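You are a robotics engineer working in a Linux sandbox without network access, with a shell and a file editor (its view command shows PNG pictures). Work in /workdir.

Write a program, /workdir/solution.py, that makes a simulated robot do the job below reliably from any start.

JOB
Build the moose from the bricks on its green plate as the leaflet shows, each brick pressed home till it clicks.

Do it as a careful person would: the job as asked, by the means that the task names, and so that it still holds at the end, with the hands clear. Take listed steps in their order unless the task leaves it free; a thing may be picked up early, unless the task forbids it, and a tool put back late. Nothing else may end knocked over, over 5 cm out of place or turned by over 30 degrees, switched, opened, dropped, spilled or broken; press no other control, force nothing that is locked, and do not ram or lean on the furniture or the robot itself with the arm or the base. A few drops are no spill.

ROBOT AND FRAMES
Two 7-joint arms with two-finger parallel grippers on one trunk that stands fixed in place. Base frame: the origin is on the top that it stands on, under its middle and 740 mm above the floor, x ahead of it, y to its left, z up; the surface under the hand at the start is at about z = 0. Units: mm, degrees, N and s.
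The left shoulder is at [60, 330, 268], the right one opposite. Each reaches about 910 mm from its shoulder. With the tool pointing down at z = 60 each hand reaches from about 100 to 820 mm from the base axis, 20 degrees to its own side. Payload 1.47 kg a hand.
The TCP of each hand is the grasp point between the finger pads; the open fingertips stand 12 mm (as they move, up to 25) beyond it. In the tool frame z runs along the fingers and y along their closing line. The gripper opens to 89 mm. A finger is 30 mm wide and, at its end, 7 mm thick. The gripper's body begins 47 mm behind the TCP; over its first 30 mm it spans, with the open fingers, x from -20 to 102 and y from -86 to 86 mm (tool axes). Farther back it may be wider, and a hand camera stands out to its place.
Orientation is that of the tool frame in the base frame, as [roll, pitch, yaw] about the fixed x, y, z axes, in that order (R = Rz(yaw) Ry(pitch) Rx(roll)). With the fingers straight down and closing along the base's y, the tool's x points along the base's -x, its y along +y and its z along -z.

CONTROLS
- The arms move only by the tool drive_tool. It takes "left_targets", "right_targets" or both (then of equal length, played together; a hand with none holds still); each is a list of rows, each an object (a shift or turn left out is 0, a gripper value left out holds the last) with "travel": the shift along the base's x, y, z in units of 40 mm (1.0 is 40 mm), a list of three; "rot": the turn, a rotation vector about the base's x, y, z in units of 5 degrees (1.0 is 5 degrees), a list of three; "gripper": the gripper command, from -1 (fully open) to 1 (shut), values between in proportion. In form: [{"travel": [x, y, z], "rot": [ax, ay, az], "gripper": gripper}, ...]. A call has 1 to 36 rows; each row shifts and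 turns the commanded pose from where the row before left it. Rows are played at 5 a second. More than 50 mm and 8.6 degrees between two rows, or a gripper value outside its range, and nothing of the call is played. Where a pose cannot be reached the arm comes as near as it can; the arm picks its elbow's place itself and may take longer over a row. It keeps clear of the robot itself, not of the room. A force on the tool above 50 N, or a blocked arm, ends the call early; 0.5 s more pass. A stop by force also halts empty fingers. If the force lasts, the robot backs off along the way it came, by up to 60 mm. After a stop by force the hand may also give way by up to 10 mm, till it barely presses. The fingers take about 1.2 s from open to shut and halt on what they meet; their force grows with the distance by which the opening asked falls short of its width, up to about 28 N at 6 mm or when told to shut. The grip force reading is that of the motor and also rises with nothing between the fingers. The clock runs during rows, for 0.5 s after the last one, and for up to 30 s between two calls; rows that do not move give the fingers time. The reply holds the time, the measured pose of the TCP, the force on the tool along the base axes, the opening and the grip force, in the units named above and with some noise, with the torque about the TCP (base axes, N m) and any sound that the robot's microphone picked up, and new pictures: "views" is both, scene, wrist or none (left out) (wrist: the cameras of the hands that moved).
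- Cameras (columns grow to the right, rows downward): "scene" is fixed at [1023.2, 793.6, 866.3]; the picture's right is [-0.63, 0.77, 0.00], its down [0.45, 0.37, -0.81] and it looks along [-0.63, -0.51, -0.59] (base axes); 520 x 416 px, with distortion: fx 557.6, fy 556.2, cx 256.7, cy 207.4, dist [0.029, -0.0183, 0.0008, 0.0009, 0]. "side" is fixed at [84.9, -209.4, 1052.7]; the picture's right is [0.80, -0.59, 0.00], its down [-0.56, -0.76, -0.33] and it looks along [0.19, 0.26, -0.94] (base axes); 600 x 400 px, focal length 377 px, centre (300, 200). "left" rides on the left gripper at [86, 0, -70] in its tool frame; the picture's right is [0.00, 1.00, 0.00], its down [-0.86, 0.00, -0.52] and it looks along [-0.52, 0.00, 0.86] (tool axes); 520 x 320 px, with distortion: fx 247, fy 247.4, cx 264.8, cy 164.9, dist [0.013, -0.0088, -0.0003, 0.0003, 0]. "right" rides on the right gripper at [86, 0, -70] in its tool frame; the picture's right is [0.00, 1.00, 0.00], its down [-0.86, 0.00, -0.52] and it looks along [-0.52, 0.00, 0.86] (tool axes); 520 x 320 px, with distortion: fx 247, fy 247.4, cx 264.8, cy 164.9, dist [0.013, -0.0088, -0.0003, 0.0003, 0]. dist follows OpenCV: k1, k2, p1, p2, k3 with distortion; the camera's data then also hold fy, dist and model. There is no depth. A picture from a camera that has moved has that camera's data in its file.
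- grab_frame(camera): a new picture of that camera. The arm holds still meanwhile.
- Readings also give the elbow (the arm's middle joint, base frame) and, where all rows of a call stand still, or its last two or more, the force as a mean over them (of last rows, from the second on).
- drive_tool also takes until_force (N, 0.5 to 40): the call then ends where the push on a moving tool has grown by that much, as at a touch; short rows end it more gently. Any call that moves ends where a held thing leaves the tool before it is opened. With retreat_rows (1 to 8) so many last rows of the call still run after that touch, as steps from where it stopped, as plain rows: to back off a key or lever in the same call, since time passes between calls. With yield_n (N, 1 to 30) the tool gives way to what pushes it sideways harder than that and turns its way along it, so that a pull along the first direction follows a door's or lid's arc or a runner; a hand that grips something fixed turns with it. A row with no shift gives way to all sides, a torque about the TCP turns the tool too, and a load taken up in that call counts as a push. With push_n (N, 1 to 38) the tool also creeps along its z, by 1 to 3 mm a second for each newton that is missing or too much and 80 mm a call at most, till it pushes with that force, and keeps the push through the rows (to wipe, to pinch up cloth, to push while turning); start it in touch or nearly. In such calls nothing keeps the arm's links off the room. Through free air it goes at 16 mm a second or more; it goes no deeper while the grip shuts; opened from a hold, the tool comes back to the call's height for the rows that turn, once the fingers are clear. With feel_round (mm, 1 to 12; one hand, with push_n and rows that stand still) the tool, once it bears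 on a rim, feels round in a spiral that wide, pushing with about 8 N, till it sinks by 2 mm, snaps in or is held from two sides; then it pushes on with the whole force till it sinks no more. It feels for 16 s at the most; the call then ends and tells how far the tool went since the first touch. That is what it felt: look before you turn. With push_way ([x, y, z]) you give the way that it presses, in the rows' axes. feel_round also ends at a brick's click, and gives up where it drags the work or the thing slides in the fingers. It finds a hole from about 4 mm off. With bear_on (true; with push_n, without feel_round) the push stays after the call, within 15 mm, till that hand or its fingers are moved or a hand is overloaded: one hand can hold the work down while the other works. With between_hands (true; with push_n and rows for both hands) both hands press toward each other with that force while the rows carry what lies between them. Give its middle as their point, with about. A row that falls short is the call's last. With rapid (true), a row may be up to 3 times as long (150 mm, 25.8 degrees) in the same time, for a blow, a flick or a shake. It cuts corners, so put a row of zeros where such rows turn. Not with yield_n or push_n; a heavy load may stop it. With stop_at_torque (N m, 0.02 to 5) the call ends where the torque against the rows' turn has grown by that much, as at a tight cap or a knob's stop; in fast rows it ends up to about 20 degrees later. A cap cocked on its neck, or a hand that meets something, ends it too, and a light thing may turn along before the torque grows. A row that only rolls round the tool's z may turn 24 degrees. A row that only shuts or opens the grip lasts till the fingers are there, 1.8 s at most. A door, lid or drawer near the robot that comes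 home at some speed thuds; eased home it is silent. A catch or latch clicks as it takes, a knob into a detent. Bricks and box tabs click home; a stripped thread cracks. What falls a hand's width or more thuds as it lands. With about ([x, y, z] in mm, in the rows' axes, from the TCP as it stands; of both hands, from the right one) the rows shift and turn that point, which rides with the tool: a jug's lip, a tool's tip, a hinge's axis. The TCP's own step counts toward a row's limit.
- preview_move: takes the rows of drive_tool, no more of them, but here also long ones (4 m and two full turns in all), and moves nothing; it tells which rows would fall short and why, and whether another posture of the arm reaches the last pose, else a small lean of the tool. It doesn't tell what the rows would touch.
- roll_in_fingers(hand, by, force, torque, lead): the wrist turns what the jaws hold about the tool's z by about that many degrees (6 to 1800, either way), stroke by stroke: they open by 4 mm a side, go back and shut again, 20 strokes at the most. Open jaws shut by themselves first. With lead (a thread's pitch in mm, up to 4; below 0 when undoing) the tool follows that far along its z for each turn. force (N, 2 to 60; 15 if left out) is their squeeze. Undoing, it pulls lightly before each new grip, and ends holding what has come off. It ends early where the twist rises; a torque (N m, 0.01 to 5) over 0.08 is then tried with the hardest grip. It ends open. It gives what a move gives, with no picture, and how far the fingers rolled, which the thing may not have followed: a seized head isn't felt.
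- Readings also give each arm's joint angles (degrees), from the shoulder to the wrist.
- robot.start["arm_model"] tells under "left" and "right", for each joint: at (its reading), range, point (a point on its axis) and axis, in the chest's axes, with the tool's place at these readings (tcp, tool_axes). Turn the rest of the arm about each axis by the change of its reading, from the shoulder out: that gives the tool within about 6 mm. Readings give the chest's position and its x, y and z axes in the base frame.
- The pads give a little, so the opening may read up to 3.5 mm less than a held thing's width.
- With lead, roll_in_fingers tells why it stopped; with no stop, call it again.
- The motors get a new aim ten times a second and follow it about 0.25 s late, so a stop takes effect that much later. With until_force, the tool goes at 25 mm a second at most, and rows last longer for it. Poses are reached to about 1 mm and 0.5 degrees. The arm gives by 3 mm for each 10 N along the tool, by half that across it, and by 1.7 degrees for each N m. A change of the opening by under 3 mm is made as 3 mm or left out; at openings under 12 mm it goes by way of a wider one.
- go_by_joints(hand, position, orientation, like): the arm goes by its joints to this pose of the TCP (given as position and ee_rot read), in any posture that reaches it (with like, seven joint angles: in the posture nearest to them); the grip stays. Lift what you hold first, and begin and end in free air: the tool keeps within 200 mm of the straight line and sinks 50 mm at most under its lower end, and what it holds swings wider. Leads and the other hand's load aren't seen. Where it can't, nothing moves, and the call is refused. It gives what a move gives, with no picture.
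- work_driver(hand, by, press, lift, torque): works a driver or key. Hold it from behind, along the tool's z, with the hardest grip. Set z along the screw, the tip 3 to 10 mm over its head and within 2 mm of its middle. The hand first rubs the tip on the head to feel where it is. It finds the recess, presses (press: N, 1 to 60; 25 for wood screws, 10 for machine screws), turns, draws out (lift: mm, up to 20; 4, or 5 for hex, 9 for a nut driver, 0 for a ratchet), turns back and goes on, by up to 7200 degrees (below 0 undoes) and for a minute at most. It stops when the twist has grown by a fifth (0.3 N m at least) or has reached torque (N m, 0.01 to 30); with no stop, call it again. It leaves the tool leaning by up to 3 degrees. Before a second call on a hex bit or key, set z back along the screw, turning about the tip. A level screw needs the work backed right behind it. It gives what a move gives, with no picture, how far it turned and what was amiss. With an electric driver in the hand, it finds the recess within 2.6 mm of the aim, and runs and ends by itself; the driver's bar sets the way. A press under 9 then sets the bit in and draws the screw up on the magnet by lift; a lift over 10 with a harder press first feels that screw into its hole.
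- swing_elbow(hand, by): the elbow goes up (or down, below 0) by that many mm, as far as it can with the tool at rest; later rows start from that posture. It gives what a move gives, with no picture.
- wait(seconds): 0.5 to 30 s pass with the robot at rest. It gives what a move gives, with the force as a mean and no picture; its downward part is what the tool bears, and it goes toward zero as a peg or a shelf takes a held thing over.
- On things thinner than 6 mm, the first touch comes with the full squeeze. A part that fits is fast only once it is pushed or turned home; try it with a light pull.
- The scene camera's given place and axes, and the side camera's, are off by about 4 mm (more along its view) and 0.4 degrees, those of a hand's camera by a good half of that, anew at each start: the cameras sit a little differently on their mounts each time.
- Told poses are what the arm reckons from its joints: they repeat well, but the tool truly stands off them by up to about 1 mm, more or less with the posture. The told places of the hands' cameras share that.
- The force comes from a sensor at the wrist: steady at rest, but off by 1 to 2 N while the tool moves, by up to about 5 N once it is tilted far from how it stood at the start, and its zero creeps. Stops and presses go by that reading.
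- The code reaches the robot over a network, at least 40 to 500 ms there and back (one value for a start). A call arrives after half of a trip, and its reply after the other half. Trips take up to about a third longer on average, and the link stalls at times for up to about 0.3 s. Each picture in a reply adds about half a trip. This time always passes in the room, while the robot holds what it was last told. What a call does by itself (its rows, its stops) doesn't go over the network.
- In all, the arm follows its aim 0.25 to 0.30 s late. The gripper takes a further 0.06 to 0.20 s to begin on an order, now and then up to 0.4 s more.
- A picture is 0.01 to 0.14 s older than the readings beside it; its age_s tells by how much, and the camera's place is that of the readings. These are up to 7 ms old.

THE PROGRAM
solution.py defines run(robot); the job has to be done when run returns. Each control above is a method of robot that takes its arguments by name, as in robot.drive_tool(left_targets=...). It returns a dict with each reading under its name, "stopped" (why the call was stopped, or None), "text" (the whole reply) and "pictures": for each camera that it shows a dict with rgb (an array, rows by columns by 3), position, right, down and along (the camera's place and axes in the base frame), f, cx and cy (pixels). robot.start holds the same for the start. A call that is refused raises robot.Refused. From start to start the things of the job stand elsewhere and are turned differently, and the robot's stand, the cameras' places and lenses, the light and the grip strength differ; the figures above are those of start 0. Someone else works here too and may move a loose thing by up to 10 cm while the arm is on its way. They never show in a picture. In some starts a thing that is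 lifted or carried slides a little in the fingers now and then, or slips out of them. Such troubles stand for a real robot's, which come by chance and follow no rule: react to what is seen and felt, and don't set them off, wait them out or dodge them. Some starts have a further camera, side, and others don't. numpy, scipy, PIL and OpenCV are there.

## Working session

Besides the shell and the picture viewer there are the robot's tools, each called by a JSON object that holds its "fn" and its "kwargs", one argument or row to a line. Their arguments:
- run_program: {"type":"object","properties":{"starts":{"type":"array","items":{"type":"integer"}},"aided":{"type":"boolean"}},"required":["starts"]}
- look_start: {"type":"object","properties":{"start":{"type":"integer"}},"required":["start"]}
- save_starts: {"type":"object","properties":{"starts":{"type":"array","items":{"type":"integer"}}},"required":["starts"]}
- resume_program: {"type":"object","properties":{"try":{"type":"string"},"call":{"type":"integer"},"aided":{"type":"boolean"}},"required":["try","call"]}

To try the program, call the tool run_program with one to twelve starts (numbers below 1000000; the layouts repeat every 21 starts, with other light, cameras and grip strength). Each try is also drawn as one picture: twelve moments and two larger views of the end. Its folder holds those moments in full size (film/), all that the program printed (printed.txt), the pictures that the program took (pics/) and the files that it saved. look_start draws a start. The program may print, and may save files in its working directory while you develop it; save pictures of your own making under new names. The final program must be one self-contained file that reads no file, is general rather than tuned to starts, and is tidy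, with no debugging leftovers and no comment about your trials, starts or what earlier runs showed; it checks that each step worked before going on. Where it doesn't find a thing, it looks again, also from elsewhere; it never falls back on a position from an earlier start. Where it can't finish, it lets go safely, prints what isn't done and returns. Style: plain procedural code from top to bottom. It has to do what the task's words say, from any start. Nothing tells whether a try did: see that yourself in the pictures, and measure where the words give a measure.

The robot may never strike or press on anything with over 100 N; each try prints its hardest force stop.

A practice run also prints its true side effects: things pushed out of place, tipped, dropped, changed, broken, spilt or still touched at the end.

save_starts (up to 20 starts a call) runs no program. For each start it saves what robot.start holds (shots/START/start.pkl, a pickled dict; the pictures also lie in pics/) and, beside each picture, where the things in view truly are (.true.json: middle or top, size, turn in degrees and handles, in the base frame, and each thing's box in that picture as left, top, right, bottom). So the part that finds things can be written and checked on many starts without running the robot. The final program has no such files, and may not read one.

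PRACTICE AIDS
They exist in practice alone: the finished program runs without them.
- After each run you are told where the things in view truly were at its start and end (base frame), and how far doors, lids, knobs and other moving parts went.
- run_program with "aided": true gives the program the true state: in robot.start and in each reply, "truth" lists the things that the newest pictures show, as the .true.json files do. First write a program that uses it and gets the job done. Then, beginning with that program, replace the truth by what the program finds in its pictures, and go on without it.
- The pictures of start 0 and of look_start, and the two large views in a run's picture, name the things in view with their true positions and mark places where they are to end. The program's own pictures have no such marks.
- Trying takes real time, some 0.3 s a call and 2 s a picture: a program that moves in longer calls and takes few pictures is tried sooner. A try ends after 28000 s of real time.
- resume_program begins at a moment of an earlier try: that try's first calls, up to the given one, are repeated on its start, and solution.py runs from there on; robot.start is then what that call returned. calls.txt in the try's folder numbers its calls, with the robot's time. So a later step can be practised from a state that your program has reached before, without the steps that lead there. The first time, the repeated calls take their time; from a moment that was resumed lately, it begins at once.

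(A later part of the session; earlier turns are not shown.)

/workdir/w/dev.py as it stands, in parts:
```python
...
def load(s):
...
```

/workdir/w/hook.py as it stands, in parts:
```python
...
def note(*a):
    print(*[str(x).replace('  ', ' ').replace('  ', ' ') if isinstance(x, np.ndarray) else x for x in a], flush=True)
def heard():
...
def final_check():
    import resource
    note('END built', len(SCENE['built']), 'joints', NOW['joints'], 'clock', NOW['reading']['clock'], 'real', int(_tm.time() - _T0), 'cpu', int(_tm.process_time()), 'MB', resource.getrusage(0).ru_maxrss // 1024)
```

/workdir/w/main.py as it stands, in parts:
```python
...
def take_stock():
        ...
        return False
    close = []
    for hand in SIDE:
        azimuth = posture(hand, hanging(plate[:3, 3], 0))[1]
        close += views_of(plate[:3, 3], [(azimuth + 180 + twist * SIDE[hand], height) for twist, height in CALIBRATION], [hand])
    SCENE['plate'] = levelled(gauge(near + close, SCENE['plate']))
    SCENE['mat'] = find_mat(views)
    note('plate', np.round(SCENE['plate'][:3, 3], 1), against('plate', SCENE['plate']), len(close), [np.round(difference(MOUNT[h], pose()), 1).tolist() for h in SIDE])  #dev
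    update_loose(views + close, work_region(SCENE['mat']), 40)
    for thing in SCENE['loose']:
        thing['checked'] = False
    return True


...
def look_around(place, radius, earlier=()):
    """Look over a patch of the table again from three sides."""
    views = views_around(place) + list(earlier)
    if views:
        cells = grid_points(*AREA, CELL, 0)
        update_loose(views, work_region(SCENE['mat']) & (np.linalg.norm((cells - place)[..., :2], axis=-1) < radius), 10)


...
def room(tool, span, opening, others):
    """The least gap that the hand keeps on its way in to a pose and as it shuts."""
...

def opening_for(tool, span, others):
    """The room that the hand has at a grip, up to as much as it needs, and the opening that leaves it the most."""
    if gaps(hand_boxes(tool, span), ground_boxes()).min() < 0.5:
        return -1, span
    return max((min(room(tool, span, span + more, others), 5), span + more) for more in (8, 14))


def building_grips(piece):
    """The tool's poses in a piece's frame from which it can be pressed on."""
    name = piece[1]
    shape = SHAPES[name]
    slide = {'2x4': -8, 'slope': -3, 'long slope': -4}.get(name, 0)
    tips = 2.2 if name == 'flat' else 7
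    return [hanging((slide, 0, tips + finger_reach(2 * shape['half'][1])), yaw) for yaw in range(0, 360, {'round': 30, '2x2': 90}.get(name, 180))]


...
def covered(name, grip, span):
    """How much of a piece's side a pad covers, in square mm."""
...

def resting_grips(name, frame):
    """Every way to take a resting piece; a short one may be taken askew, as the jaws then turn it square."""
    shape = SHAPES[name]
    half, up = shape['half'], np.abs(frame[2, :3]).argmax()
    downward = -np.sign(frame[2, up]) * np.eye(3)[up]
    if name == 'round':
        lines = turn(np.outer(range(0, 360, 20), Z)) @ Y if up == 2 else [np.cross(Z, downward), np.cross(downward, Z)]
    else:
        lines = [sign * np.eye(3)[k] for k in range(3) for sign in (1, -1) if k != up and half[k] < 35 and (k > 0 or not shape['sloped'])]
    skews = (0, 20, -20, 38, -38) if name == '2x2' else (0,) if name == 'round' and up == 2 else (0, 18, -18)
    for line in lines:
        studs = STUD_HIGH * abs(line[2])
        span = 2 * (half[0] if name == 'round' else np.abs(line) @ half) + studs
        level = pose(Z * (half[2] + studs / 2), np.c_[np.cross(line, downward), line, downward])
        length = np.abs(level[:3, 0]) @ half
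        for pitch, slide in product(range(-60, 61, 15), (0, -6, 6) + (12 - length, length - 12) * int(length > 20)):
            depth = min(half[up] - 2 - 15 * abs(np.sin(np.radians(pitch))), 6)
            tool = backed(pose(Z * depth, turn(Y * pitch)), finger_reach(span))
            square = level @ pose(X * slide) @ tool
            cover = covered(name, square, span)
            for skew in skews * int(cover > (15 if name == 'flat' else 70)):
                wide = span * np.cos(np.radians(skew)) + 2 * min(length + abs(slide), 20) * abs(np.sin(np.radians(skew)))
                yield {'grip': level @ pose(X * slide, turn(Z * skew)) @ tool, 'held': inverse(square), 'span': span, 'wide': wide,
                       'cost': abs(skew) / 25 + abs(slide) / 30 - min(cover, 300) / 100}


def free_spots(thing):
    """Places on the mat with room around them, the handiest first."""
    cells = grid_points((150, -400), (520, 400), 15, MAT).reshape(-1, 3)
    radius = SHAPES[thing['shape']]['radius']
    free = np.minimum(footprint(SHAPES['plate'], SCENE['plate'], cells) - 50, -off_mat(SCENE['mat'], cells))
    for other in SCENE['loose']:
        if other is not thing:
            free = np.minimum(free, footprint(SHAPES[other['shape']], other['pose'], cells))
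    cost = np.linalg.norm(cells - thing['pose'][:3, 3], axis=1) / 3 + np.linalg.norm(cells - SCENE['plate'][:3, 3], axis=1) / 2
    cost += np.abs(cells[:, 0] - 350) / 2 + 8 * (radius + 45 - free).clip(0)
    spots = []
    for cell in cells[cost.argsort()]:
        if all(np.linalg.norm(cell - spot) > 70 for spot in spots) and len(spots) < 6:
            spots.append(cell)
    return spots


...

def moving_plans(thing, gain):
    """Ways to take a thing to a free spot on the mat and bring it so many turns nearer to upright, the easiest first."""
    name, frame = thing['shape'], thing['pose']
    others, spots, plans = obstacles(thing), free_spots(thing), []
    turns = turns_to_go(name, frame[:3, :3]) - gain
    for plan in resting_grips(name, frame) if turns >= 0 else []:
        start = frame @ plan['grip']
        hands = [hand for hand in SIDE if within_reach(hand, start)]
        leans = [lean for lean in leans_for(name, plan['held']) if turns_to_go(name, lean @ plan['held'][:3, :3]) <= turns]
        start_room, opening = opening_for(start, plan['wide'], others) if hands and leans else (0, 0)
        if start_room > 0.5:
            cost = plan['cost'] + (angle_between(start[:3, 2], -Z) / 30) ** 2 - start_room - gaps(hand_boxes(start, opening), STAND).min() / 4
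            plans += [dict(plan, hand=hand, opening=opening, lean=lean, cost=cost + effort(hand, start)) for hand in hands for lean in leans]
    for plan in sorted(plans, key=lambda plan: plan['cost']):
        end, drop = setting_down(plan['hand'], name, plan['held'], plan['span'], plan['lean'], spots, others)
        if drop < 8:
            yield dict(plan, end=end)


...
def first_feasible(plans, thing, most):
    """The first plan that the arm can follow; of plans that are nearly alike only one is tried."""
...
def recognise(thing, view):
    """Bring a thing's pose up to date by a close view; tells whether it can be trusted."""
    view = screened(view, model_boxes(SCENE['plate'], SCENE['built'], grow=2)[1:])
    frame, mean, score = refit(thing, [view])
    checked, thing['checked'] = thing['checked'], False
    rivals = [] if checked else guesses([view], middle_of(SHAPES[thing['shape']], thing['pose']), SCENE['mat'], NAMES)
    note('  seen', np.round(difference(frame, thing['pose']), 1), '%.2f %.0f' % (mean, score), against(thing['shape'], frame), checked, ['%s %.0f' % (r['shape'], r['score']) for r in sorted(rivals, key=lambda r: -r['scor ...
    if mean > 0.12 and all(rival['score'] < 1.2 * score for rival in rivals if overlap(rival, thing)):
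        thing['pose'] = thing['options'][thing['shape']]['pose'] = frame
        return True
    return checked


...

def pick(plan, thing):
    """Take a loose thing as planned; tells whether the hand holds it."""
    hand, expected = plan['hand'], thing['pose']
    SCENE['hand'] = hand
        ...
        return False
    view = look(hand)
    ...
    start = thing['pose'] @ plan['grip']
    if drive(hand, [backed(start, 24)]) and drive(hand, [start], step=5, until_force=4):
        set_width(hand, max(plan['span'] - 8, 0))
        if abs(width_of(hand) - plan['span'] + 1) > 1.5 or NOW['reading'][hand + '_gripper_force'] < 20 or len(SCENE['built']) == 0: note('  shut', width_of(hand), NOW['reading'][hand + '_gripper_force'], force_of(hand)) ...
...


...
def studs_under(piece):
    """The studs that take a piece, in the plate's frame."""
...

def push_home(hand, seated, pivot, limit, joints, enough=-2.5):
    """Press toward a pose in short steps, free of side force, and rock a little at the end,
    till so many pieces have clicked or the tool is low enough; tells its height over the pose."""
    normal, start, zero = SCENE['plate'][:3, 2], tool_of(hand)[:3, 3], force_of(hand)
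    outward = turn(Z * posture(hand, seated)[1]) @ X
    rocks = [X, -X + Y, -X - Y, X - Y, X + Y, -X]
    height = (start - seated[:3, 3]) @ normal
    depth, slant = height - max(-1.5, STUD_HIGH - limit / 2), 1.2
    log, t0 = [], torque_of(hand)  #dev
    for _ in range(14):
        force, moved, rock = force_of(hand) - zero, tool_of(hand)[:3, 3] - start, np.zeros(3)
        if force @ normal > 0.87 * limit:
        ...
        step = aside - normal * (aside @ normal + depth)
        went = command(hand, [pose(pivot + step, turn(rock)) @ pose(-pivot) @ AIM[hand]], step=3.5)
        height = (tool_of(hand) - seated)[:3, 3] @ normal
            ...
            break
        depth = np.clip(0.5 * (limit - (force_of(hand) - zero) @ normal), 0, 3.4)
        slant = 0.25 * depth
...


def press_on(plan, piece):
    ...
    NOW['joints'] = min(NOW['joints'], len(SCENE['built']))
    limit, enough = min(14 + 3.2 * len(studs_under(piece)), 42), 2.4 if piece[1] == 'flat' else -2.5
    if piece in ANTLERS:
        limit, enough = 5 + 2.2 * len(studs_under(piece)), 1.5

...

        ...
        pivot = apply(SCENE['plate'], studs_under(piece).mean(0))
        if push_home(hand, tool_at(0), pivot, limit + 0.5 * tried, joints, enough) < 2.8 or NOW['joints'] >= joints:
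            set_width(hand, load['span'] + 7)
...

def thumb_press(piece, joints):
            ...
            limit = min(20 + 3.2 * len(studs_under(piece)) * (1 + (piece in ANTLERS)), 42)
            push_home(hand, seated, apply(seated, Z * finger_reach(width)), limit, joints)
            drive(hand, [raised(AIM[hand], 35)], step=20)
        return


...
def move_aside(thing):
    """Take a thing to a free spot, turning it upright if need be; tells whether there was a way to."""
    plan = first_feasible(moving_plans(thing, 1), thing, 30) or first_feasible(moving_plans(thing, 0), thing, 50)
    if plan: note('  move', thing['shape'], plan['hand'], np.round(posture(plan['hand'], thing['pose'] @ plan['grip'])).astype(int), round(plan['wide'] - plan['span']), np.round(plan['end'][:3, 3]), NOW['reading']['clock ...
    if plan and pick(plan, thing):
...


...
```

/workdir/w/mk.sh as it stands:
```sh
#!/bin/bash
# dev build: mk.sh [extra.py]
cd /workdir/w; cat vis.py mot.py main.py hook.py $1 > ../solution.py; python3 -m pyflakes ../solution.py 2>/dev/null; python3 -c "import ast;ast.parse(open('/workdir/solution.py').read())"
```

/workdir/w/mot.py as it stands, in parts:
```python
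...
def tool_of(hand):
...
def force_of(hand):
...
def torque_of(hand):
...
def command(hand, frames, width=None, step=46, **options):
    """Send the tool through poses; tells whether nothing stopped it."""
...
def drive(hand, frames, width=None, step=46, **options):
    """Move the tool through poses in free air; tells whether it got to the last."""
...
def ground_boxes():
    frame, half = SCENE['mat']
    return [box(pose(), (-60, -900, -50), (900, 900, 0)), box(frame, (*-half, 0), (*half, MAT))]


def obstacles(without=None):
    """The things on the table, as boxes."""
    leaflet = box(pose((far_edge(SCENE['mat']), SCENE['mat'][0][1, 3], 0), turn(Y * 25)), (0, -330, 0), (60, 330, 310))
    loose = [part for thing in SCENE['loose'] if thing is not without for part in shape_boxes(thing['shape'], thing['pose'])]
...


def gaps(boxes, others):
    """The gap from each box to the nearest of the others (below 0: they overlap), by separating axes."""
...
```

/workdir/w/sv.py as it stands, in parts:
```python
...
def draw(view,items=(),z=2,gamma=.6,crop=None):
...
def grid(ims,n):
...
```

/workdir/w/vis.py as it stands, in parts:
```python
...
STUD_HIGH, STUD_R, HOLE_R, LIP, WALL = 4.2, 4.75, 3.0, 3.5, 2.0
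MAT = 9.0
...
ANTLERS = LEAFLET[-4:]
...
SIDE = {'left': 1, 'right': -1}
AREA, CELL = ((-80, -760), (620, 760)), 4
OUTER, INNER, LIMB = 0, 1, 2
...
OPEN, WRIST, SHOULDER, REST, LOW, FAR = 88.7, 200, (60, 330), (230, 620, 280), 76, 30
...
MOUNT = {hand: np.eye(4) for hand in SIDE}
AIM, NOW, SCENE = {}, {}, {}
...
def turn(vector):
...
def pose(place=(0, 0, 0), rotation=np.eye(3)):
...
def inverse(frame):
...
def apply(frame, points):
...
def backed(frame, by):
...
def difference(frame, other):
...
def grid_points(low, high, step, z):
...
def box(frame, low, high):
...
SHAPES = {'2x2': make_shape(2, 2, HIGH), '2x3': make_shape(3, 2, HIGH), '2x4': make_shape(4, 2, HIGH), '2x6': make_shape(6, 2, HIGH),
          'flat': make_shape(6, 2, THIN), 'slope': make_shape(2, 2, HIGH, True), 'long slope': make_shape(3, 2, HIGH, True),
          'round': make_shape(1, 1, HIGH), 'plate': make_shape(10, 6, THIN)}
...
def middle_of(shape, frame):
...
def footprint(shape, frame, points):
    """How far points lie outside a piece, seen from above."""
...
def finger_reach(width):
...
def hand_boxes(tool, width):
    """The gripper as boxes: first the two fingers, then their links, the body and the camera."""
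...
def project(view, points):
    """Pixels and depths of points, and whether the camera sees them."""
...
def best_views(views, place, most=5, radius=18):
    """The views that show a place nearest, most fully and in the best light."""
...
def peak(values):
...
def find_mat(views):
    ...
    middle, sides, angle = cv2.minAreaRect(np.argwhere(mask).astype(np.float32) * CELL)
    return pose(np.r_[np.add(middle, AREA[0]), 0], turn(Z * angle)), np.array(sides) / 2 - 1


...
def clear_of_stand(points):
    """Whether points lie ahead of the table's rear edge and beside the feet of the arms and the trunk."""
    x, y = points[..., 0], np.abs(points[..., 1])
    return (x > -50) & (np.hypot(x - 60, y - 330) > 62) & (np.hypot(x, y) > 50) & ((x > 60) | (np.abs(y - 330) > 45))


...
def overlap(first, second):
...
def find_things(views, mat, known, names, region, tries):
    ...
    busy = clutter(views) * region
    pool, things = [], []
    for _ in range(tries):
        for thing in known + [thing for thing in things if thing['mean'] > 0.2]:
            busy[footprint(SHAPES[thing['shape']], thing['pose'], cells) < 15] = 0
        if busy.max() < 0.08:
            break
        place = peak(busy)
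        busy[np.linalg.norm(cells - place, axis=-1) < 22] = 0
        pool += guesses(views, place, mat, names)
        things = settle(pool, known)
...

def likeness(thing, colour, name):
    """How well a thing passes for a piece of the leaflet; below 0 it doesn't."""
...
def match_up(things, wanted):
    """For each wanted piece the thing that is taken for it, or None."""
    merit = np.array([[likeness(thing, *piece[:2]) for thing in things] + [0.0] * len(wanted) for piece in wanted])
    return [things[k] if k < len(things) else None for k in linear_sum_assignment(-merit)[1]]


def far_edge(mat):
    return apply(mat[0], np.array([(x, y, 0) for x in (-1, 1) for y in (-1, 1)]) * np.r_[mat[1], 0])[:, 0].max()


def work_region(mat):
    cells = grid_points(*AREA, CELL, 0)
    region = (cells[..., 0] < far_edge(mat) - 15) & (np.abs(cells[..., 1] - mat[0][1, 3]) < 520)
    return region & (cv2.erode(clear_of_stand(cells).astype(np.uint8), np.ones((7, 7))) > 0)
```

```bash
cd /workdir/w && cat t5.py sv.py; grep -n "slope\|  no " ../runs/017_start20/printed.txt | head -30; python3 - <<'E'
import json,glob
for s in (0,1,2,3,20):
    f=glob.glob(f'/workdir/shots/{s}/**/*scene*.true.json',recursive=True)
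    d=json.load(open(f[0]))
    T=d if isinstance(d,list) else d.get('things',d)
    print(s,[ (t['name'],t.get('size')) for t in T if 'brick' not in t['name']][:6])
E
```

```text
import sys; sys.path.insert(0,'/workdir')
import numpy as np, pickle, time
from solution import *
for s in map(int,sys.argv[1:]) if sys.argv[1:] else range(21):
  d=pickle.load(open(f'/workdir/w/det{s}.pkl','rb'))
  SCENE.update(hand='left',mat=d['mat'],plate=d['plate'],loose=d['things'],built=[],load={})
  for t in SCENE['loose']:
    for o in t['options'].values():
      g=grounded(SHAPES[o['shape']],o['pose'],d['mat']); o['pose']=o['pose'] if g is None else g
  SCENE['loose']=[t for t in sort_out() if t]; L=[]
  for k,piece in enumerate(LEAFLET):
    th=sort_out()[0]; P=building_plans(th,piece)
    if not P:
        t0=time.time(); g=1; p=next(moving_plans(th,1),None)
        if p is None: g=0; p=next(moving_plans(th,0),None)
        L.append(f"{k}:{piece[1]}{np.round(th['pose'][:2,3]).astype(int).tolist()}"+(' NONE' if p is None else f" {p['hand'][0]} g{g}/{turns_to_go(th['shape'],th['pose'][:3,:3])} r{posture(p['hand'],th['pose']@p['grip'])[0]:.0f} l{angle_between((th['pose']@p['grip'])[:3,2],-Z):.0f} w{p['wide']-p['span']:.0f}")+(' %.0fs'%(time.time()-t0) if time.time()-t0>2 else ''))
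    SCENE['loose']=[t for t in SCENE['loose'] if t is not th]; SCENE['built'].append(piece)
    if s==0: print(k,[len(thumb_grips(q)[0]) for q in SCENE['built']], thumb_grips(piece)[1], [int(bears(q)) for q in SCENE['built']])
  print(s,'; '.join(L))
# show stored views with overlays: sv.py run_dir n1 n2 ...
import sys,pickle; sys.path.insert(0,'/workdir')
from solution import *
def loadv(run,n):
    d=pickle.load(open(f'/workdir/runs/{run}/v/{n:03d}.pkl','rb')); MOUNT.update(d['MOUNT']); SCENE.update(d['SCENE'])
    return screened(make_view(d['pic'],d['hand'],d['tool']),d['blockers']+hand_boxes(d['tool'],d['width'])[:6]),d
def draw(view,items=(),z=2,gamma=.6,crop=None):
    im=cv2.resize(((view['rgb'][...,::-1]/255)**gamma*255).astype(np.uint8),None,fx=z,fy=z,interpolation=cv2.INTER_CUBIC)
    for edges,frame,boxes,col in items:
        for u in (outline(view,edges,frame,boxes)[1]+.5)*z-.5: cv2.circle(im,(int(round(u[0]*16)),int(round(u[1]*16))),12,col,-1,cv2.LINE_AA,4)
    return im if crop is None else im[crop[1]*z:crop[3]*z,crop[0]*z:crop[2]*z]
def grid(ims,n):
    ims=ims+[ims[0]*0]*(-len(ims)%n)
    cv2.imwrite('/workdir/w/a.png',np.vstack([np.hstack(ims[i:i+n]) for i in range(0,len(ims),n)]))
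if __name__=='__main__':
    ims=[]
    for n in sys.argv[2:]:
        v,d=loadv(sys.argv[1],int(n.rstrip('o')))
        items=[]
        if n.endswith('o'):
            items=[(model_edges(SCENE['built']),SCENE['plate'],model_boxes(SCENE['plate'],SCENE['built'],studs=0,grow=-.5),(255,0,255))]
            items+=[(SHAPES[t['shape']]['edges'],t['pose'],(),(0,255,255)) for t in SCENE['loose']]
            items+=[(SHAPES[l['shape']]['edges'],v['tool']@l['grip'],(),(255,255,0)) for h,l in SCENE['load'].items() if h==v['hand']]
        ims.append(draw(v,items,z=2,crop=(90,20,430,320)))
    grid(ims,2)
9:15 slope [83. 31. 0.] 162.7
10:   no r [479 88 31 5 -30 -1 0] 11 row 12: meet the other arm; short by 94.0 mm and 18.0 d
11:   no l [182 -85 31 -2 -30 -1 0] 11 row 8: joint 4 at its end (1 is at the shoulder); short by 34.0 mm an
0 [('green base plate', [160.0, 96.0, 11.0]), ('beige two-by-six building plate', [96.0, 32.0, 11.0])]
1 [('green base plate', [160.0, 96.0, 11.0]), ('beige two-by-six building plate', [96.0, 32.0, 11.0])]
2 [('green base plate', [160.0, 96.0, 11.0]), ('beige two-by-six building plate', [96.0, 32.0, 11.0])]
3 [('green base plate', [160.0, 96.0, 11.0]), ('beige two-by-six building plate', [96.0, 32.0, 11.0])]
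20 [('green base plate', [160.0, 96.0, 11.0]), ('beige two-by-six building plate', [96.0, 32.0, 11.0])]
```

```bash
cd /workdir/w && mkdir -p bak17 && cp vis.py mot.py main.py hook.py bak17/ && python3 - <<'E'
import re
def sub(f,a,b,n=1):
    s=open(f).read(); assert s.count(a)>=1,(f,a); assert n==0 or s.count(a)==n,(f,a,s.count(a)); open(f,'w').write(s.replace(a,b))
# a
sub('vis.py',"""    merit = np.array([[likeness(thing, *piece[:2]) for thing in things] + [0.0] * len(wanted) for piece in wanted])
""","""    merit = np.array([[likeness(thing, *piece[:2]) for thing in things] + [0.0] * len(wanted) for piece in wanted], ndmin=2)
""")
# b
sub('vis.py',"np.array(sides) / 2 - 1","np.array(sides) / 2 + 3")
sub('mot.py',"box(pose(), (-60, -900, -50), (900, 900, 0)), box(frame, (*-half, 0), (*half, MAT))]","box(pose(), (-200, -900, -50), (900, 900, 0)), box(frame, (*-half - 3, 0), (*half + 3, MAT))]")
sub('main.py',"tips = 2.2 if name == 'flat' else 7","tips = {'flat': 2.2, 'round': MAT + 1.3}.get(name, 7)")
# g
sub('vis.py',"AREA, CELL = ((-80, -760), (620, 760)), 4","AREA, CELL = ((-160, -760), (620, 760)), 4")
sub('vis.py','''    """Whether points lie ahead of the table's rear edge and beside the feet of the arms and the trunk."""
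    x, y = points[..., 0], np.abs(points[..., 1])
    return (x > -50) & (np.hypot(x - 60, y - 330) > 62) & (np.hypot(x, y) > 50) & ((x > 60) | (np.abs(y - 330) > 45))
''','''    """Whether points lie beside the feet of the arms and the trunk."""
    x, y = points[..., 0], np.abs(points[..., 1]) 
    return (np.hypot(x - SHOULDER[0], y - SHOULDER[1]) > 62) & (np.hypot(x, y) > 50) & ((np.abs(x - 5) > 55) | (np.abs(y - SHOULDER[1]) > 45))
'''.replace(") \n",")\n"))
sub('vis.py','''def far_edge(mat):
    return apply(mat[0], np.array([(x, y, 0) for x in (-1, 1) for y in (-1, 1)]) * np.r_[mat[1], 0])[:, 0].max()


def work_region(mat):
    cells = grid_points(*AREA, CELL, 0)
    region = (cells[..., 0] < far_edge(mat) - 15) & (np.abs(cells[..., 1] - mat[0][1, 3]) < 520)
''','''def mat_ends(mat):
    """How far ahead of the robot the mat begins and ends."""
    ahead = apply(mat[0], np.array([(x, y, 0) for x in (-1, 1) for y in (-1, 1)]) * np.r_[mat[1], 0])[:, 0]
    return ahead.min(), ahead.max()


def work_region(mat):
    cells, (near, far) = grid_points(*AREA, CELL, 0), mat_ends(mat)
    region = (cells[..., 0] > near - 260) & (cells[..., 0] < far - 19) & (np.abs(cells[..., 1] - mat[0][1, 3]) < 520)
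''')
sub('mot.py',"far_edge(SCENE['mat'])","mat_ends(SCENE['mat'])[1] - 4")
# d
sub('main.py',"all(rival['score'] < 1.2 * score for rival in rivals if overlap(rival, thing))","not any(rival['score'] > 1.2 * score and rival['mean'] > mean and overlap(rival, thing) for rival in rivals)")
# c
sub('main.py',"""    if drive(hand, [backed(start, 24)]) and drive(hand, [start], step=5, until_force=4):
""","""    if descend(hand, start, 0.3 * SHAPES[thing['shape']]['height']):
""")
sub('main.py','''def pick(plan, thing):''','''def descend(hand, grip, short):
    """Bring the open fingers down round a piece; they may meet the ground so much short of the grip."""
    if not drive(hand, [backed(grip, 24)]):
        return False
    if drive(hand, [grip], step=5, until_force=4):
        return True
    return np.linalg.norm(difference(AIM[hand], grip)[:3]) < short and drive(hand, [backed(AIM[hand], 1.5)])


def pick(plan, thing):''')
# f
s=open('main.py').read()
a=s.index("def resting_grips"); b=s.index("def free_spots")
s=s[:a]+'''def resting_grips(name, frame, rolls):
    """Every way to take a resting piece; a short one may be taken askew, as the jaws then turn it square."""
    shape = SHAPES[name]
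    half, up = shape['half'], np.abs(frame[2, :3]).argmax()
    downward = -np.sign(frame[2, up]) * np.eye(3)[up]
    if name == 'round':
        lines = turn(np.outer(range(0, 360, 20), Z)) @ Y if up == 2 else [Z, -Z, np.cross(Z, downward), np.cross(downward, Z)]
    else:
        lines = [sign * np.eye(3)[k] for k in range(3) for sign in (1, -1) if k != up and half[k] < 35 and (k > 0 or not shape['sloped'])]
    skews = (0, 20, -20, 38, -38) if name == '2x2' else (0,) if name == 'round' and up == 2 else (0, 18, -18)
    for line in lines:
        studs = STUD_HIGH * abs(line[2])
        span = 2 * (half[0] if name == 'round' and not studs else np.abs(line) @ half) + studs
        level = pose(Z * (half[2] + studs / 2), np.c_[np.cross(line, downward), line, downward])
        length = np.abs(level[:3, 0]) @ half
        slides = (0, -6, 6) + (12 - length, length - 12) * int(length > 20)
        for pitch, slide, skew, roll in product(range(-60, 61, 15), slides, skews, rolls):
            askew = turn(Z * skew) @ turn(X * roll)
            wide = np.abs(askew[:, 1]) @ [2 * min(length + abs(slide), 20), span, 2 * half[up]]
            for rise in (0, 4, 8):
                depth = min(half[up] - 2 - 15 * abs(np.sin(np.radians(pitch))), 6) - rise
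                tool = backed(pose(Z * depth, turn(Y * pitch)), finger_reach(span))
                grip, square = level @ pose(X * slide, askew) @ tool, level @ pose(X * slide) @ tool
                if off_the_ground(frame @ grip, span, wide + 8):
                    cover = covered(name, square, span)
                    if cover > (15 if name == 'flat' else 70):
                        yield {'grip': grip, 'held': inverse(square), 'span': span, 'wide': wide,
                               'cost': abs(skew) / 25 + abs(slide) / 30 - min(cover, 300) / 100}
                    break


'''+s[b:]
open('main.py','w').write(s)
sub('main.py','''def opening_for(tool, span, others):
    """The room that the hand has at a grip, up to as much as it needs, and the opening that leaves it the most."""
    if gaps(hand_boxes(tool, span), ground_boxes()).min() < 0.5:
        return -1, span
    return max((min(room(tool, span, span + more, others), 5), span + more) for more in (8, 14))
''','''def off_the_ground(tool, span, opening):
    return gaps(hand_boxes(tool, span) + hand_boxes(tool, opening)[:2], ground_boxes()).min() > 0.5


def opening_for(tool, span, others):
    """The room that the hand has at a grip, up to as much as it needs, and the opening that leaves it the most."""
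    openings = [span + more for more in (8, 14) if off_the_ground(tool, span, span + more)]
    return max([(min(room(tool, span, opening, others), 5), opening) for opening in openings], default=(-1, span))
''')
sub('main.py',"def moving_plans(thing, gain):","def moving_plans(thing, gain, rolls=(0,)):")
sub('main.py',"resting_grips(name, frame) if turns","resting_grips(name, frame, rolls) if turns")
sub('main.py',"""    plan = first_feasible(moving_plans(thing, 1), thing, 30) or first_feasible(moving_plans(thing, 0), thing, 50)
""","""    plan = (first_feasible(moving_plans(thing, 1), thing, 30) or first_feasible(moving_plans(thing, 0), thing, 50)
            or first_feasible(moving_plans(thing, 0, (14, -14)), thing, 50))
""")
# e
sub('main.py','''def push_home(hand, seated, pivot, limit, joints, enough=-2.5):
    """Press toward a pose in short steps, free of side force, and rock a little at the end,
    till so many pieces have clicked or the tool is low enough; tells its height over the pose."""
    normal, start, zero = SCENE['plate'][:3, 2], tool_of(hand)[:3, 3], force_of(hand)
''','''def push_home(hand, seated, pivot, limit, joints, enough, hinge=0 * X):
    """Press toward a pose in short steps, free of side force and of torque about a hinge, and rock a little at the end,
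    till so many pieces have clicked or the tool is low enough; tells its height over the pose."""
    normal, start, zero, idle = SCENE['plate'][:3, 2], tool_of(hand)[:3, 3], force_of(hand), torque_of(hand)
''')
sub('main.py',"STUD_HIGH - limit / 2), 1.2","STUD_HIGH - limit / 3), min(limit / 15, 1.2)")
sub('main.py',"    for _ in range(14):\n        force, moved","    for _ in range(16):\n        force, moved")
sub('main.py',"""        went = command(hand, [pose(pivot + step, turn(rock)) @""","""        give = 1.3 * hinge * (hinge @ (torque_of(hand) - idle + np.cross(start + moved - pivot, force) / 1000))
        went = command(hand, [pose(pivot + step, turn(rock + give)) @""")
sub('main.py',"np.clip(0.5 * (limit -","np.clip(0.4 * (limit -")
sub('main.py',"2.4 if piece[1] == 'flat' else -2.5","2.4 if piece[1] == 'flat' else -4")
sub('main.py',"limit, enough = 5 + 2.2 * len(studs_under(piece)), 1.5","limit, enough = 4 + 2.1 * len(studs_under(piece)), 1.5")
sub('main.py',"limit + 0.5 * tried,","limit + 0.5 * min(tried, 3),")
sub('main.py',"limit, joints)\n            drive","limit, joints, -4, SCENE['plate'][:3, 0] * (piece in ANTLERS))\n            drive")
# log to a file
sub('hook.py',"for x in a], flush=True)","for x in a], flush=True, file=open('log.txt', 'a'))")
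sub('hook.py',"    note('END built'","    (lambda *a: (note(*a), print(*a)))('END built'")
E
grep -n "far_edge" *.py | grep -v bak; cat t4.py; ./mk.sh
```

```text
from dev import *
import time
names=[n for n in SHAPES if n!='plate']
for s in map(int,sys.argv[1:]):
    t0=time.time(); MOUNT.update(left=np.eye(4),right=np.eye(4))
    vs=load(s); T=truth(s)
    f=find_plate(vs); f=calibrate([v for hd in SIDE for v in best_views([v for v in vs if v['hand']==hd],f[:3,3],6,60)],f)
    e=f[2,3]-9 if f[2,2]>np.cos(np.radians(2)) else apply(f,corners(SHAPES['plate']))[:,2].min()
    for k in SIDE: MOUNT[k]=MOUNT[k]@pose(e*np.array([0,-.514,.857]))
    f[2,3]-=e; mat=find_mat(vs)
    th=find_things(vs,mat,[dict(shape='plate',pose=f)],names,work_region(mat),40)
    M=match_up(th,LEAFLET); line=[]; L=[]
    for p,x in zip(LEAFLET,M):
        if x is None: line.append(f'MISSING {p[:2]}'); continue
        fr=x['options'][p[1]]['pose']; ce=apply(fr,Z*(SHAPES[p[1]]['height']+STUD_HIGH)/2); L.append((likeness(x,*p[:2]),p[:2],x['mean']*100,colour_gap(x['tint'],p[0])))
        t=min(T,key=lambda t:np.linalg.norm(t['centre']-ce)); d=np.linalg.norm(t['centre']-ce); tilt=angle_between(fr[:3,2],Z)
        if x['shape']!=p[1]: line.append(f"second {p[1]}/{x['shape']}")
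        if p[0]=='beige' and p[1]!='flat':
            if d<20 or tilt>8 or x['score']<8: line.append(f"{p[1]}{np.round(ce).astype(int).tolist()} t{tilt:.0f} s{x['score']:.0f} {np.round(fr[:2,2],1)}")
        elif (t['colour'],t['shape'])!=p[:2] or d>3.5 or abs(tilt-t['tilt'])>4: line.append(f"BAD {p[:2]}/{t['colour']} {t['shape']} {np.round(ce-t['centre'],1)} tilt {tilt:.0f}/{t['tilt']}")
    rej=[x for x in th if not any(x is m for m in M)]
    print(s,'%.0fs'%(time.time()-t0),'low',[('%.1f %s %s s%.0f c%.1f'%(l,*p,sc,c)) for l,p,sc,c in sorted(L)[:2]],'rej',['%s %.2f l%.1f %s'%(x['shape'],x['mean'],max(likeness(x,*p[:2]) for p in LEAFLET),np.round(x['pose'][:2,3])) for x in rej[:2]],'; '.join(line),flush=True)
    pickle.dump(dict(MOUNT=dict(MOUNT),mat=mat,plate=f,things=th,match=M),open(f'det{s}.pkl','wb'))
```

```bash
cd /workdir/w && export OMP_NUM_THREADS=1 OPENBLAS_NUM_THREADS=1; (python3 t4.py 0 1 2 3 4 5 6 7 8 9 10 > o1.txt 2>&1 &  python3 t4.py 11 12 13 14 15 16 17 18 19 20 > o2.txt 2>&1; wait); cat o1.txt o2.txt | cut -c1-330; python3 t5.py $(seq 1 20)
```

```text
0 40s low ['1.3 yellow 2x2 s35 c0.6', '1.4 black long slope s43 c0.5'] rej ['flat 0.07 l0.6 [356. 489.]'] 
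1 38s low ['1.4 brown slope s38 c0.5', '1.4 brown 2x4 s22 c0.3'] rej ['2x6 0.08 l-0.5 [ 137. -338.]', 'long slope 0.08 l-0.5 [-100. -409.]'] round[126, 47, 8] t90 s12 [-1. -0.]
2 40s low ['1.2 yellow 2x2 s48 c0.7', '1.5 brown slope s48 c0.4'] rej [] 
3 41s low ['1.4 beige round s20 c0.2', '1.5 yellow 2x2 s48 c0.4'] rej ['long slope 0.11 l-0.3 [-56. 391.]'] BAD ('brown', '2x2')/brown 2x2 [-1.5  1.2  0.1] tilt 13/17
4 40s low ['0.5 beige round s14 c0.6', '1.3 black long slope s46 c0.6'] rej ['round 0.07 l-0.2 [207. 459.]'] slope[380, 475, 18] t12 s31 [-0.   0.2]; round[246, 480, 8] t90 s7 [0.1 1. ]
5 36s low ['1.4 yellow 2x2 s54 c0.5', '1.6 black long slope s45 c0.3'] rej [] 
6 42s low ['0.7 brown slope s11 c0.2', '1.3 black long slope s38 c0.6'] rej [] BAD ('brown', '2x6')/brown 2x6 [ 1.   2.9 -3. ] tilt 9/6
7 37s low ['1.5 brown 2x4 s24 c0.3', '1.6 yellow 2x2 s37 c0.3'] rej ['round 0.06 l-0.2 [208. 459.]'] 
8 40s low ['1.2 beige round s20 c0.3', '1.3 brown 2x2 s23 c0.4'] rej ['flat 0.07 l0.5 [471. 426.]'] 
9 41s low ['1.5 brown slope s47 c0.4', '1.5 black long slope s38 c0.4'] rej [] 
10 34s low ['1.2 yellow 2x2 s46 c0.7', '1.3 brown 2x2 s26 c0.4'] rej ['long slope 0.11 l-0.3 [-101. -408.]', 'long slope 0.14 l0.2 [-82.  21.]'] second 2x2/slope
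11 37s low ['1.3 beige slope s23 c0.4', '1.4 black long slope s43 c0.5'] rej ['long slope 0.14 l-0.1 [-104. -436.]', '2x3 0.10 l0.2 [-82.  22.]'] slope[334, 424, 17] t22 s29 [-0.1  0.4]
12 43s low ['1.4 black long slope s44 c0.5', '1.4 brown slope s30 c0.5'] rej [] BAD ('grey', '2x2')/grey 2x2 [-0.   1.5 -3.9] tilt 15/15
13 38s low ['1.3 brown slope s43 c0.6', '1.6 yellow 2x2 s43 c0.3'] rej [] 
14 42s low ['1.5 brown 2x6 s44 c0.4', '1.6 white 2x2 s46 c0.3'] rej [] 
15 34s low ['1.4 black long slope s40 c0.5', '1.6 yellow 2x2 s50 c0.3'] rej ['flat 0.08 l-0.2 [153. -53.]', 'long slope 0.06 l-0.7 [ 87. -22.]'] 
16 40s low ['1.1 brown 2x6 s21 c0.6', '1.3 black long slope s23 c0.4'] rej ['flat 0.08 l0.6 [ 214. -659.]', 'round 0.06 l0.5 [-107.  136.]'] slope[358, 226, 21] t23 s22 [-0.1  0.4]
17 42s low ['1.2 black long slope s37 c0.7', '1.2 yellow 2x2 s54 c0.7'] rej ['round 0.07 l0.5 [198. 346.]'] 
18 48s low ['1.2 yellow 2x2 s48 c0.7', '1.4 black long slope s41 c0.5'] rej ['round 0.06 l-0.2 [ 208. -500.]'] 
19 42s low ['1.5 brown 2x3 s33 c0.4', '1.5 beige round s45 c0.4'] rej [] 
20 41s low ['1.0 brown 2x4 s34 c0.3', '1.5 brown 2x2 s26 c0.4'] rej ['round 0.08 l0.6 [319. 449.]', 'round 0.07 l-0.2 [ 200. -419.]'] BAD ('brown', '2x6')/brown 2x4 [ 3.4 15.3 -0.3] tilt 0/0; second 2x4/2x6; BAD ('brown', '2x4')/brown 2x6 [  0.8 -15.8  -0.3] tilt 0/0
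1 1:2x2[90, -234] r g0/0 r213 l30 w13; 8:2x3[140, 198] r g0/0 r542 l9 w0; 11:2x4[-14, -212] l g0/0 r470 l15 w11; 12:2x2[164, -400] r g0/0 r220 l30 w0; 15:slope[97, -30] l g0/0 r398 l15 w0; 17:round[138, 47] r g0/1 r400 l15 w0
2 17:round[221, 97] r g0/0 r456 l0 w0
3 17:round[127, 452] l g0/0 r195 l15 w0
4 7:2x2[225, 347] l g0/0 r219 l15 w0; 11:2x4[135, -204] l g0/0 r430 l30 w0; 16:slope[229, -330] r g0/0 r212 l15 w0; 18:round[245, 469] l g1/1 r324 l30 w0
5 0:2x2[190, -357] r g0/0 r209 l23 w0; 6:2x6[15, 221] r g0/0 r485 l15 w0
6 3:2x2[153, -309] r g0/0 r214 l30 w0
7 6:2x6[182, 396] l g0/0 r179 l23 w11
8 3:2x2[41, 243] l g0/0 r207 l30 w12; 12:2x2[433, -11] l g0/0 r524 l15 w0
9 1:2x2[31, -222] r g0/0 r175 l15 w0; 8:2x3[253, 8] l g0/0 r376 l0 w0; 12:2x2[213, -402] r g0/0 r220 l15 w0
10 0:2x2[205, 406] l g0/0 r221 l15 w0; 12:2x2[-12, 235] r g0/0 r463 l30 w9
11 1:2x2[61, 223] r g0/0 r402 l45 w12; 6:2x6[85, 33] r g0/0 r512 l30 w0; 9:2x4[217, -382] r g0/0 r219 l15 w0; 18:round[152, 423] l g0/0 r190 l15 w0
12 1:2x2[189, -271] r g0/0 r210 l19 w0; 4:2x2[191, 394] l g0/0 r171 l14 w0
13 
14 3:2x2[77, -42] l g0/0 r473 l30 w0; 8:2x3[102, 47] r g0/0 r454 l30 w0; 12:2x2[197, 424] l g0/0 r224 l19 w0
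15 3:2x2[58, 82] r g0/0 r495 l30 w0; 12:2x2[69, -68] l g0/0 r457 l15 w0; 14:flat[215, -357] r g0/0 r212 l15 w0; 15:slope[319, -174] r g0/0 r263 l15 w0
16 4:2x2[93, -246] l g0/0 r432 l60 w0; 14:flat[22, -453] r g0/0 r177 l15 w0; 18:round[69, 30] r g0/0 r447 l30 w0
17 6:2x6[85, 450] l g0/0 r174 l15 w11; 12:2x2[189, 387] l g0/0 r199 l26 w0; 16:slope[259, 133] l g0/0 r280 l15 w8
18 17:round[75, -29] l g0/0 r446 l30 w0
19 16:slope[214, -386] r g0/0 r222 l15 w0
20 16:slope[84, 31] r g0/0 r479 l30 w11
```

```bash
cd /workdir/w && head -12 ../runs/017_start20/printed.txt | cut -c1-300; cat dev.py; python3 - <<'E'
from dev import *
d=pickle.load(open('det20.pkl','rb')); MOUNT.update(d['MOUNT'])
vs=load(20); ims=[]
import sv
for t in d['things']:
    if t['shape'] in('2x6','2x4'):
        print(np.round(t['pose'][:3,3]),{k:(round(o['score'],1),round(o['mean'],2)) for k,o in t['options'].items()})
        if t['shape']=='2x6':
          for v in best_views(vs,t['pose'][:3,3],3):
            c=project(v,t['pose'][:3,3])[0].astype(int); c=np.clip(c,[80,60],[440,260])
            ims.append(sv.draw(v,[(SHAPES[t['shape']]['edges'][::3],t['pose'],(),(255,0,255))],z=3,crop=(c[0]-80,c[1]-60,c[0]+80,c[1]+60)))
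sv.grid(ims,3)
E
```

```text
gauged (np.float64(292.3610901258529), np.float64(0.3544126071590137))
plate [299.2 36.9 9. ] v35 err [0.2, -0.1, 0.3] 0.3 8 [[-1.2, 0.3, 0.4, -0.1, 0.2, -0.0], [3.1, -3.9, 2.4, -0.1, -0.1, -0.3]]
  loose 0 [] missing []
7 2x2 [199. 212. 9.] 133.3
  move 2x2 left [234 -50 41 19 16 4 0] 0 [282. 215. 40.] 133.3
  seen [ 0.4 -0.2 -0.7 -0.8 -0.8 0.2] 0.34 34 v36 err [0.5, -0.4, -0.2] -0.1 False ['2x2 35', '2x2 34']
  shut 31.6 21.4 [ 0. 0.2 -0.1]
  ok [271. 215. 9.]
15 slope [83. 31. 0.] 162.7
   no r [479 88 31 5 -30 -1 0] 11 row 12: meet the other arm; short by 94.0 mm and 18.0 d
   no l [182 -85 31 -2 -30 -1 0] 11 row 8: joint 4 at its end (1 is at the shoulder); short by 34.0 mm an
  NO WAY
import pickle,sys,json,glob,cv2,numpy as np
sys.path.insert(0,'/workdir/w')
from mont import mont
import vis as V
from vis import *
def fixed_boxes():
    b=[box(pose(),(10,s*330-50,0),(110,s*330+50,330)) for s in (1,-1)]
    b+=[box(pose(),(-50,-50,0),(50,50,42)),box(pose(),(-115,-28,40),(70,28,97)),rod(np.array([0,0,90.]),np.array([-150,0,620.]),20)]
    return b
def load(s):
    P=pickle.load(open(f'/workdir/runs/{9 if s<12 else 10:03d}_start{s}/p.pkl','rb'))
    vs=[]
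    for i,p in enumerate(P):
        o=P[i^1]; ot=pose(*o['tcp'])
        vs.append(screened(make_view(p,p['hand'],pose(*p['tcp'])),hand_boxes(pose(*p['tcp']),p['width'])[:6]+STAND+hand_boxes(ot,o['width'])))
    return vs
NAME={'two-by-two brick':'2x2','two-by-three brick':'2x3','two-by-four brick':'2x4','two-by-six brick':'2x6','two-by-six building plate':'flat','two-by-two sloped brick':'slope','two-by-three sloped brick':'long slope','base plate':'plate'}
def truth(s):
    th={}
    for f in glob.glob(f'/workdir/shots/{s}/pics/*.true.json'):
        for t in json.load(open(f))['things']: th[(t['name'],tuple(t['centre']))]=t
    out=[]
    for k,t in sorted(th.items()):
        c,n=t['name'].split(' ',1)
        if n not in NAME: continue
        sh=NAME[n]; h=(SHAPES[sh]['height']+STUD_HIGH)/2
        z=t['foot_top_z'][0] if t['tilt']==0 else t['centre'][2]-h
        out.append(dict(shape=sh,colour=c,tilt=t['tilt'],centre=np.array(t['centre']),pose=pose([*t['centre'][:2],z],turn(Z*t['yaw']))))
    return out
def crop(view,edges,frame,half=40,z=4,boxes=(),centre=None,gamma=.7):
    c=project(view,frame[:3,3]+Z*10 if centre is None else centre)[0]
    M=np.array([[z,0,-z*(c[0]-half)],[0,z,-z*(c[1]-half)]],float)
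    im=cv2.warpAffine(((view['rgb'][...,::-1]/255)**gamma*255).astype(np.uint8),M,(int(2*half*z),)*2,flags=cv2.INTER_CUBIC)
    if edges is not None:
        for u in outline(view,edges,frame,boxes)[1]@M[:,:2].T+M[:,2]: cv2.circle(im,(int(round(u[0]*16)),int(round(u[1]*16))),14,(255,0,255),-1,cv2.LINE_AA,4)
    return im
[235. 422.   9.] {'2x6': (np.float64(97.3), np.float64(0.34)), '2x4': (np.float64(64.1), np.float64(0.31)), '2x3': (np.float64(51.1), np.float64(0.3)), 'long slope': (np.float64(32.6), np.float64(0.26)), 'flat': (np.float64(30.7), np.float64(0.12)), 'slope': (np.float64(10.1), np.float64(0.1))}
[ 358. -398.    9.] {'2x4': (np.float64(92.4), np.float64(0.46)), '2x3': (np.float64(58.8), np.float64(0.37)), '2x6': (np.float64(57.2), np.float64(0.22)), '2x2': (np.float64(40.4), np.float64(0.3)), 'long slope': (np.float64(24.9), np.float64(0.2)), 'slope': (np.float64(14.9), np.float64(0.13)), 'round': (np.float64(7.2), np.float64(0.14))}
[240. -73.   9.] {'2x6': (np.float64(62.5), np.float64(0.22))}
```

View /workdir/w/a.png

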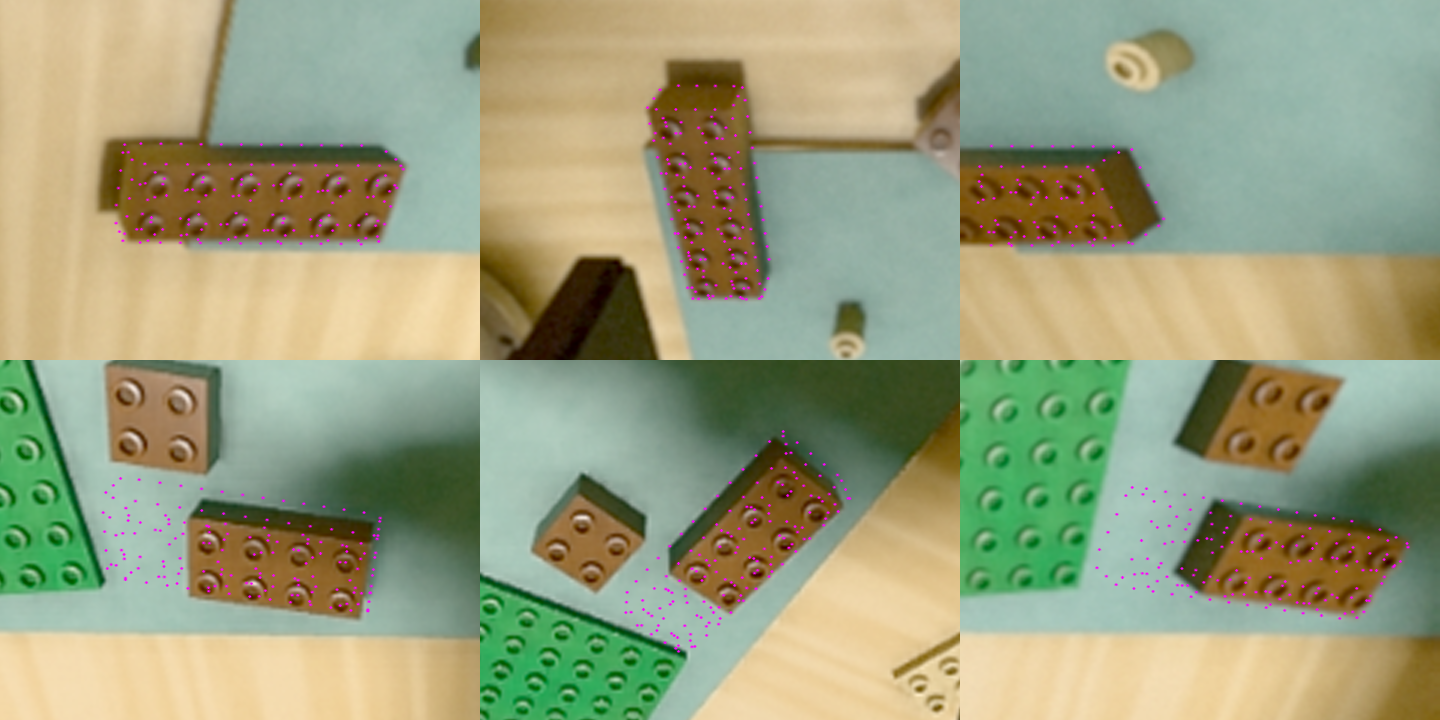

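```bash
cd /workdir/w && python3 - <<'E'
def sub(f,a,b,n=1):
    s=open(f).read(); assert s.count(a)>=1,(f,a); assert n==0 or s.count(a)==n,(f,a,s.count(a)); open(f,'w').write(s.replace(a,b))
sub('vis.py','''    pool, things = [], []
    for _ in range(tries):
        for thing in known + [thing for thing in things if thing['mean'] > 0.2]:
            busy[footprint(SHAPES[thing['shape']], thing['pose'], cells) < 15] = 0
        if busy.max() < 0.08:
            break
        place = peak(busy)
        busy[np.linalg.norm(cells - place, axis=-1) < 22] = 0
''','''    pool, things, tried = [], [], []
    for _ in range(tries):
        clear = [thing for thing in things if thing['mean'] > 0.2]
        left = busy * np.all([footprint(SHAPES[thing['shape']], thing['pose'], cells) > 15 for thing in known + clear], 0)
        middles = [middle_of(SHAPES[thing['shape']], thing['pose']) * [1, 1, 0] for thing in clear]
        untried = [middle for middle in middles if np.linalg.norm(tried - middle, axis=1).min() > 20]
        if not untried and left.max() < 0.08:
            break
        place = untried[0] if untried else peak(left)
        tried.append(place)
        busy[np.linalg.norm(cells - place, axis=-1) < 22] = 0
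''')
sub('main.py',"work_region(SCENE['mat']), 40)","work_region(SCENE['mat']), 48)")
sub('main.py',"< radius), 10)","< radius), 12)")
sub('t4.py',"work_region(mat),40","work_region(mat),48")
E
./mk.sh; export OMP_NUM_THREADS=1 OPENBLAS_NUM_THREADS=1; (python3 t4.py 0 1 2 3 4 5 6 7 8 9 10 > o1.txt 2>&1 &  python3 t4.py 11 12 13 14 15 16 17 18 19 20 > o2.txt 2>&1; wait); cat o1.txt o2.txt | sed 's/low \[[^]]*\]//' | cut -c1-250
```

```text
0 40s  rej ['flat 0.07 l0.6 [356. 489.]'] 
1 39s  rej ['2x6 0.08 l-0.5 [ 137. -338.]', 'long slope 0.08 l-0.5 [-100. -409.]'] round[126, 47, 8] t90 s12 [-1. -0.]
2 51s  rej [] 
3 50s  rej ['long slope 0.11 l-0.3 [-56. 391.]'] BAD ('brown', '2x2')/brown 2x2 [-1.5  1.2  0.1] tilt 13/17
4 48s  rej ['round 0.07 l-0.2 [207. 459.]'] slope[380, 475, 18] t12 s31 [-0.   0.2]; round[246, 480, 8] t90 s7 [0.1 1. ]
5 39s  rej ['round 0.07 l-0.1 [418. 351.]'] 
6 43s  rej [] BAD ('brown', '2x6')/brown 2x6 [1.1 2.2 1.8] tilt 12/6
7 43s  rej ['round 0.06 l-0.2 [208. 459.]'] 
8 40s  rej ['flat 0.07 l0.5 [471. 426.]'] 
9 39s  rej ['round 0.09 l-0.1 [ 389. -491.]'] 
10 32s  rej ['long slope 0.11 l-0.3 [-101. -408.]', 'long slope 0.14 l0.2 [-82.  21.]'] second 2x2/slope
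11 36s  rej ['long slope 0.14 l-0.1 [-104. -436.]', '2x3 0.10 l0.2 [-82.  22.]'] slope[334, 424, 17] t22 s29 [-0.1  0.4]
12 43s  rej [] BAD ('grey', '2x2')/grey 2x2 [-0.   1.5 -3.9] tilt 15/15
13 47s  rej [] 
14 54s  rej [] 
15 41s  rej ['flat 0.08 l-0.2 [153. -53.]', 'long slope 0.06 l-0.7 [ 87. -22.]'] 
16 43s  rej ['flat 0.08 l0.6 [ 214. -659.]', 'round 0.06 l0.5 [-107.  136.]'] slope[358, 226, 21] t23 s22 [-0.1  0.4]
17 40s  rej ['round 0.07 l0.5 [198. 346.]'] 
18 52s  rej ['round 0.06 l-0.2 [ 208. -500.]'] 
19 43s  rej [] 
20 40s  rej ['round 0.08 l0.6 [319. 449.]', 'round 0.07 l-0.2 [ 200. -419.]'] 
```

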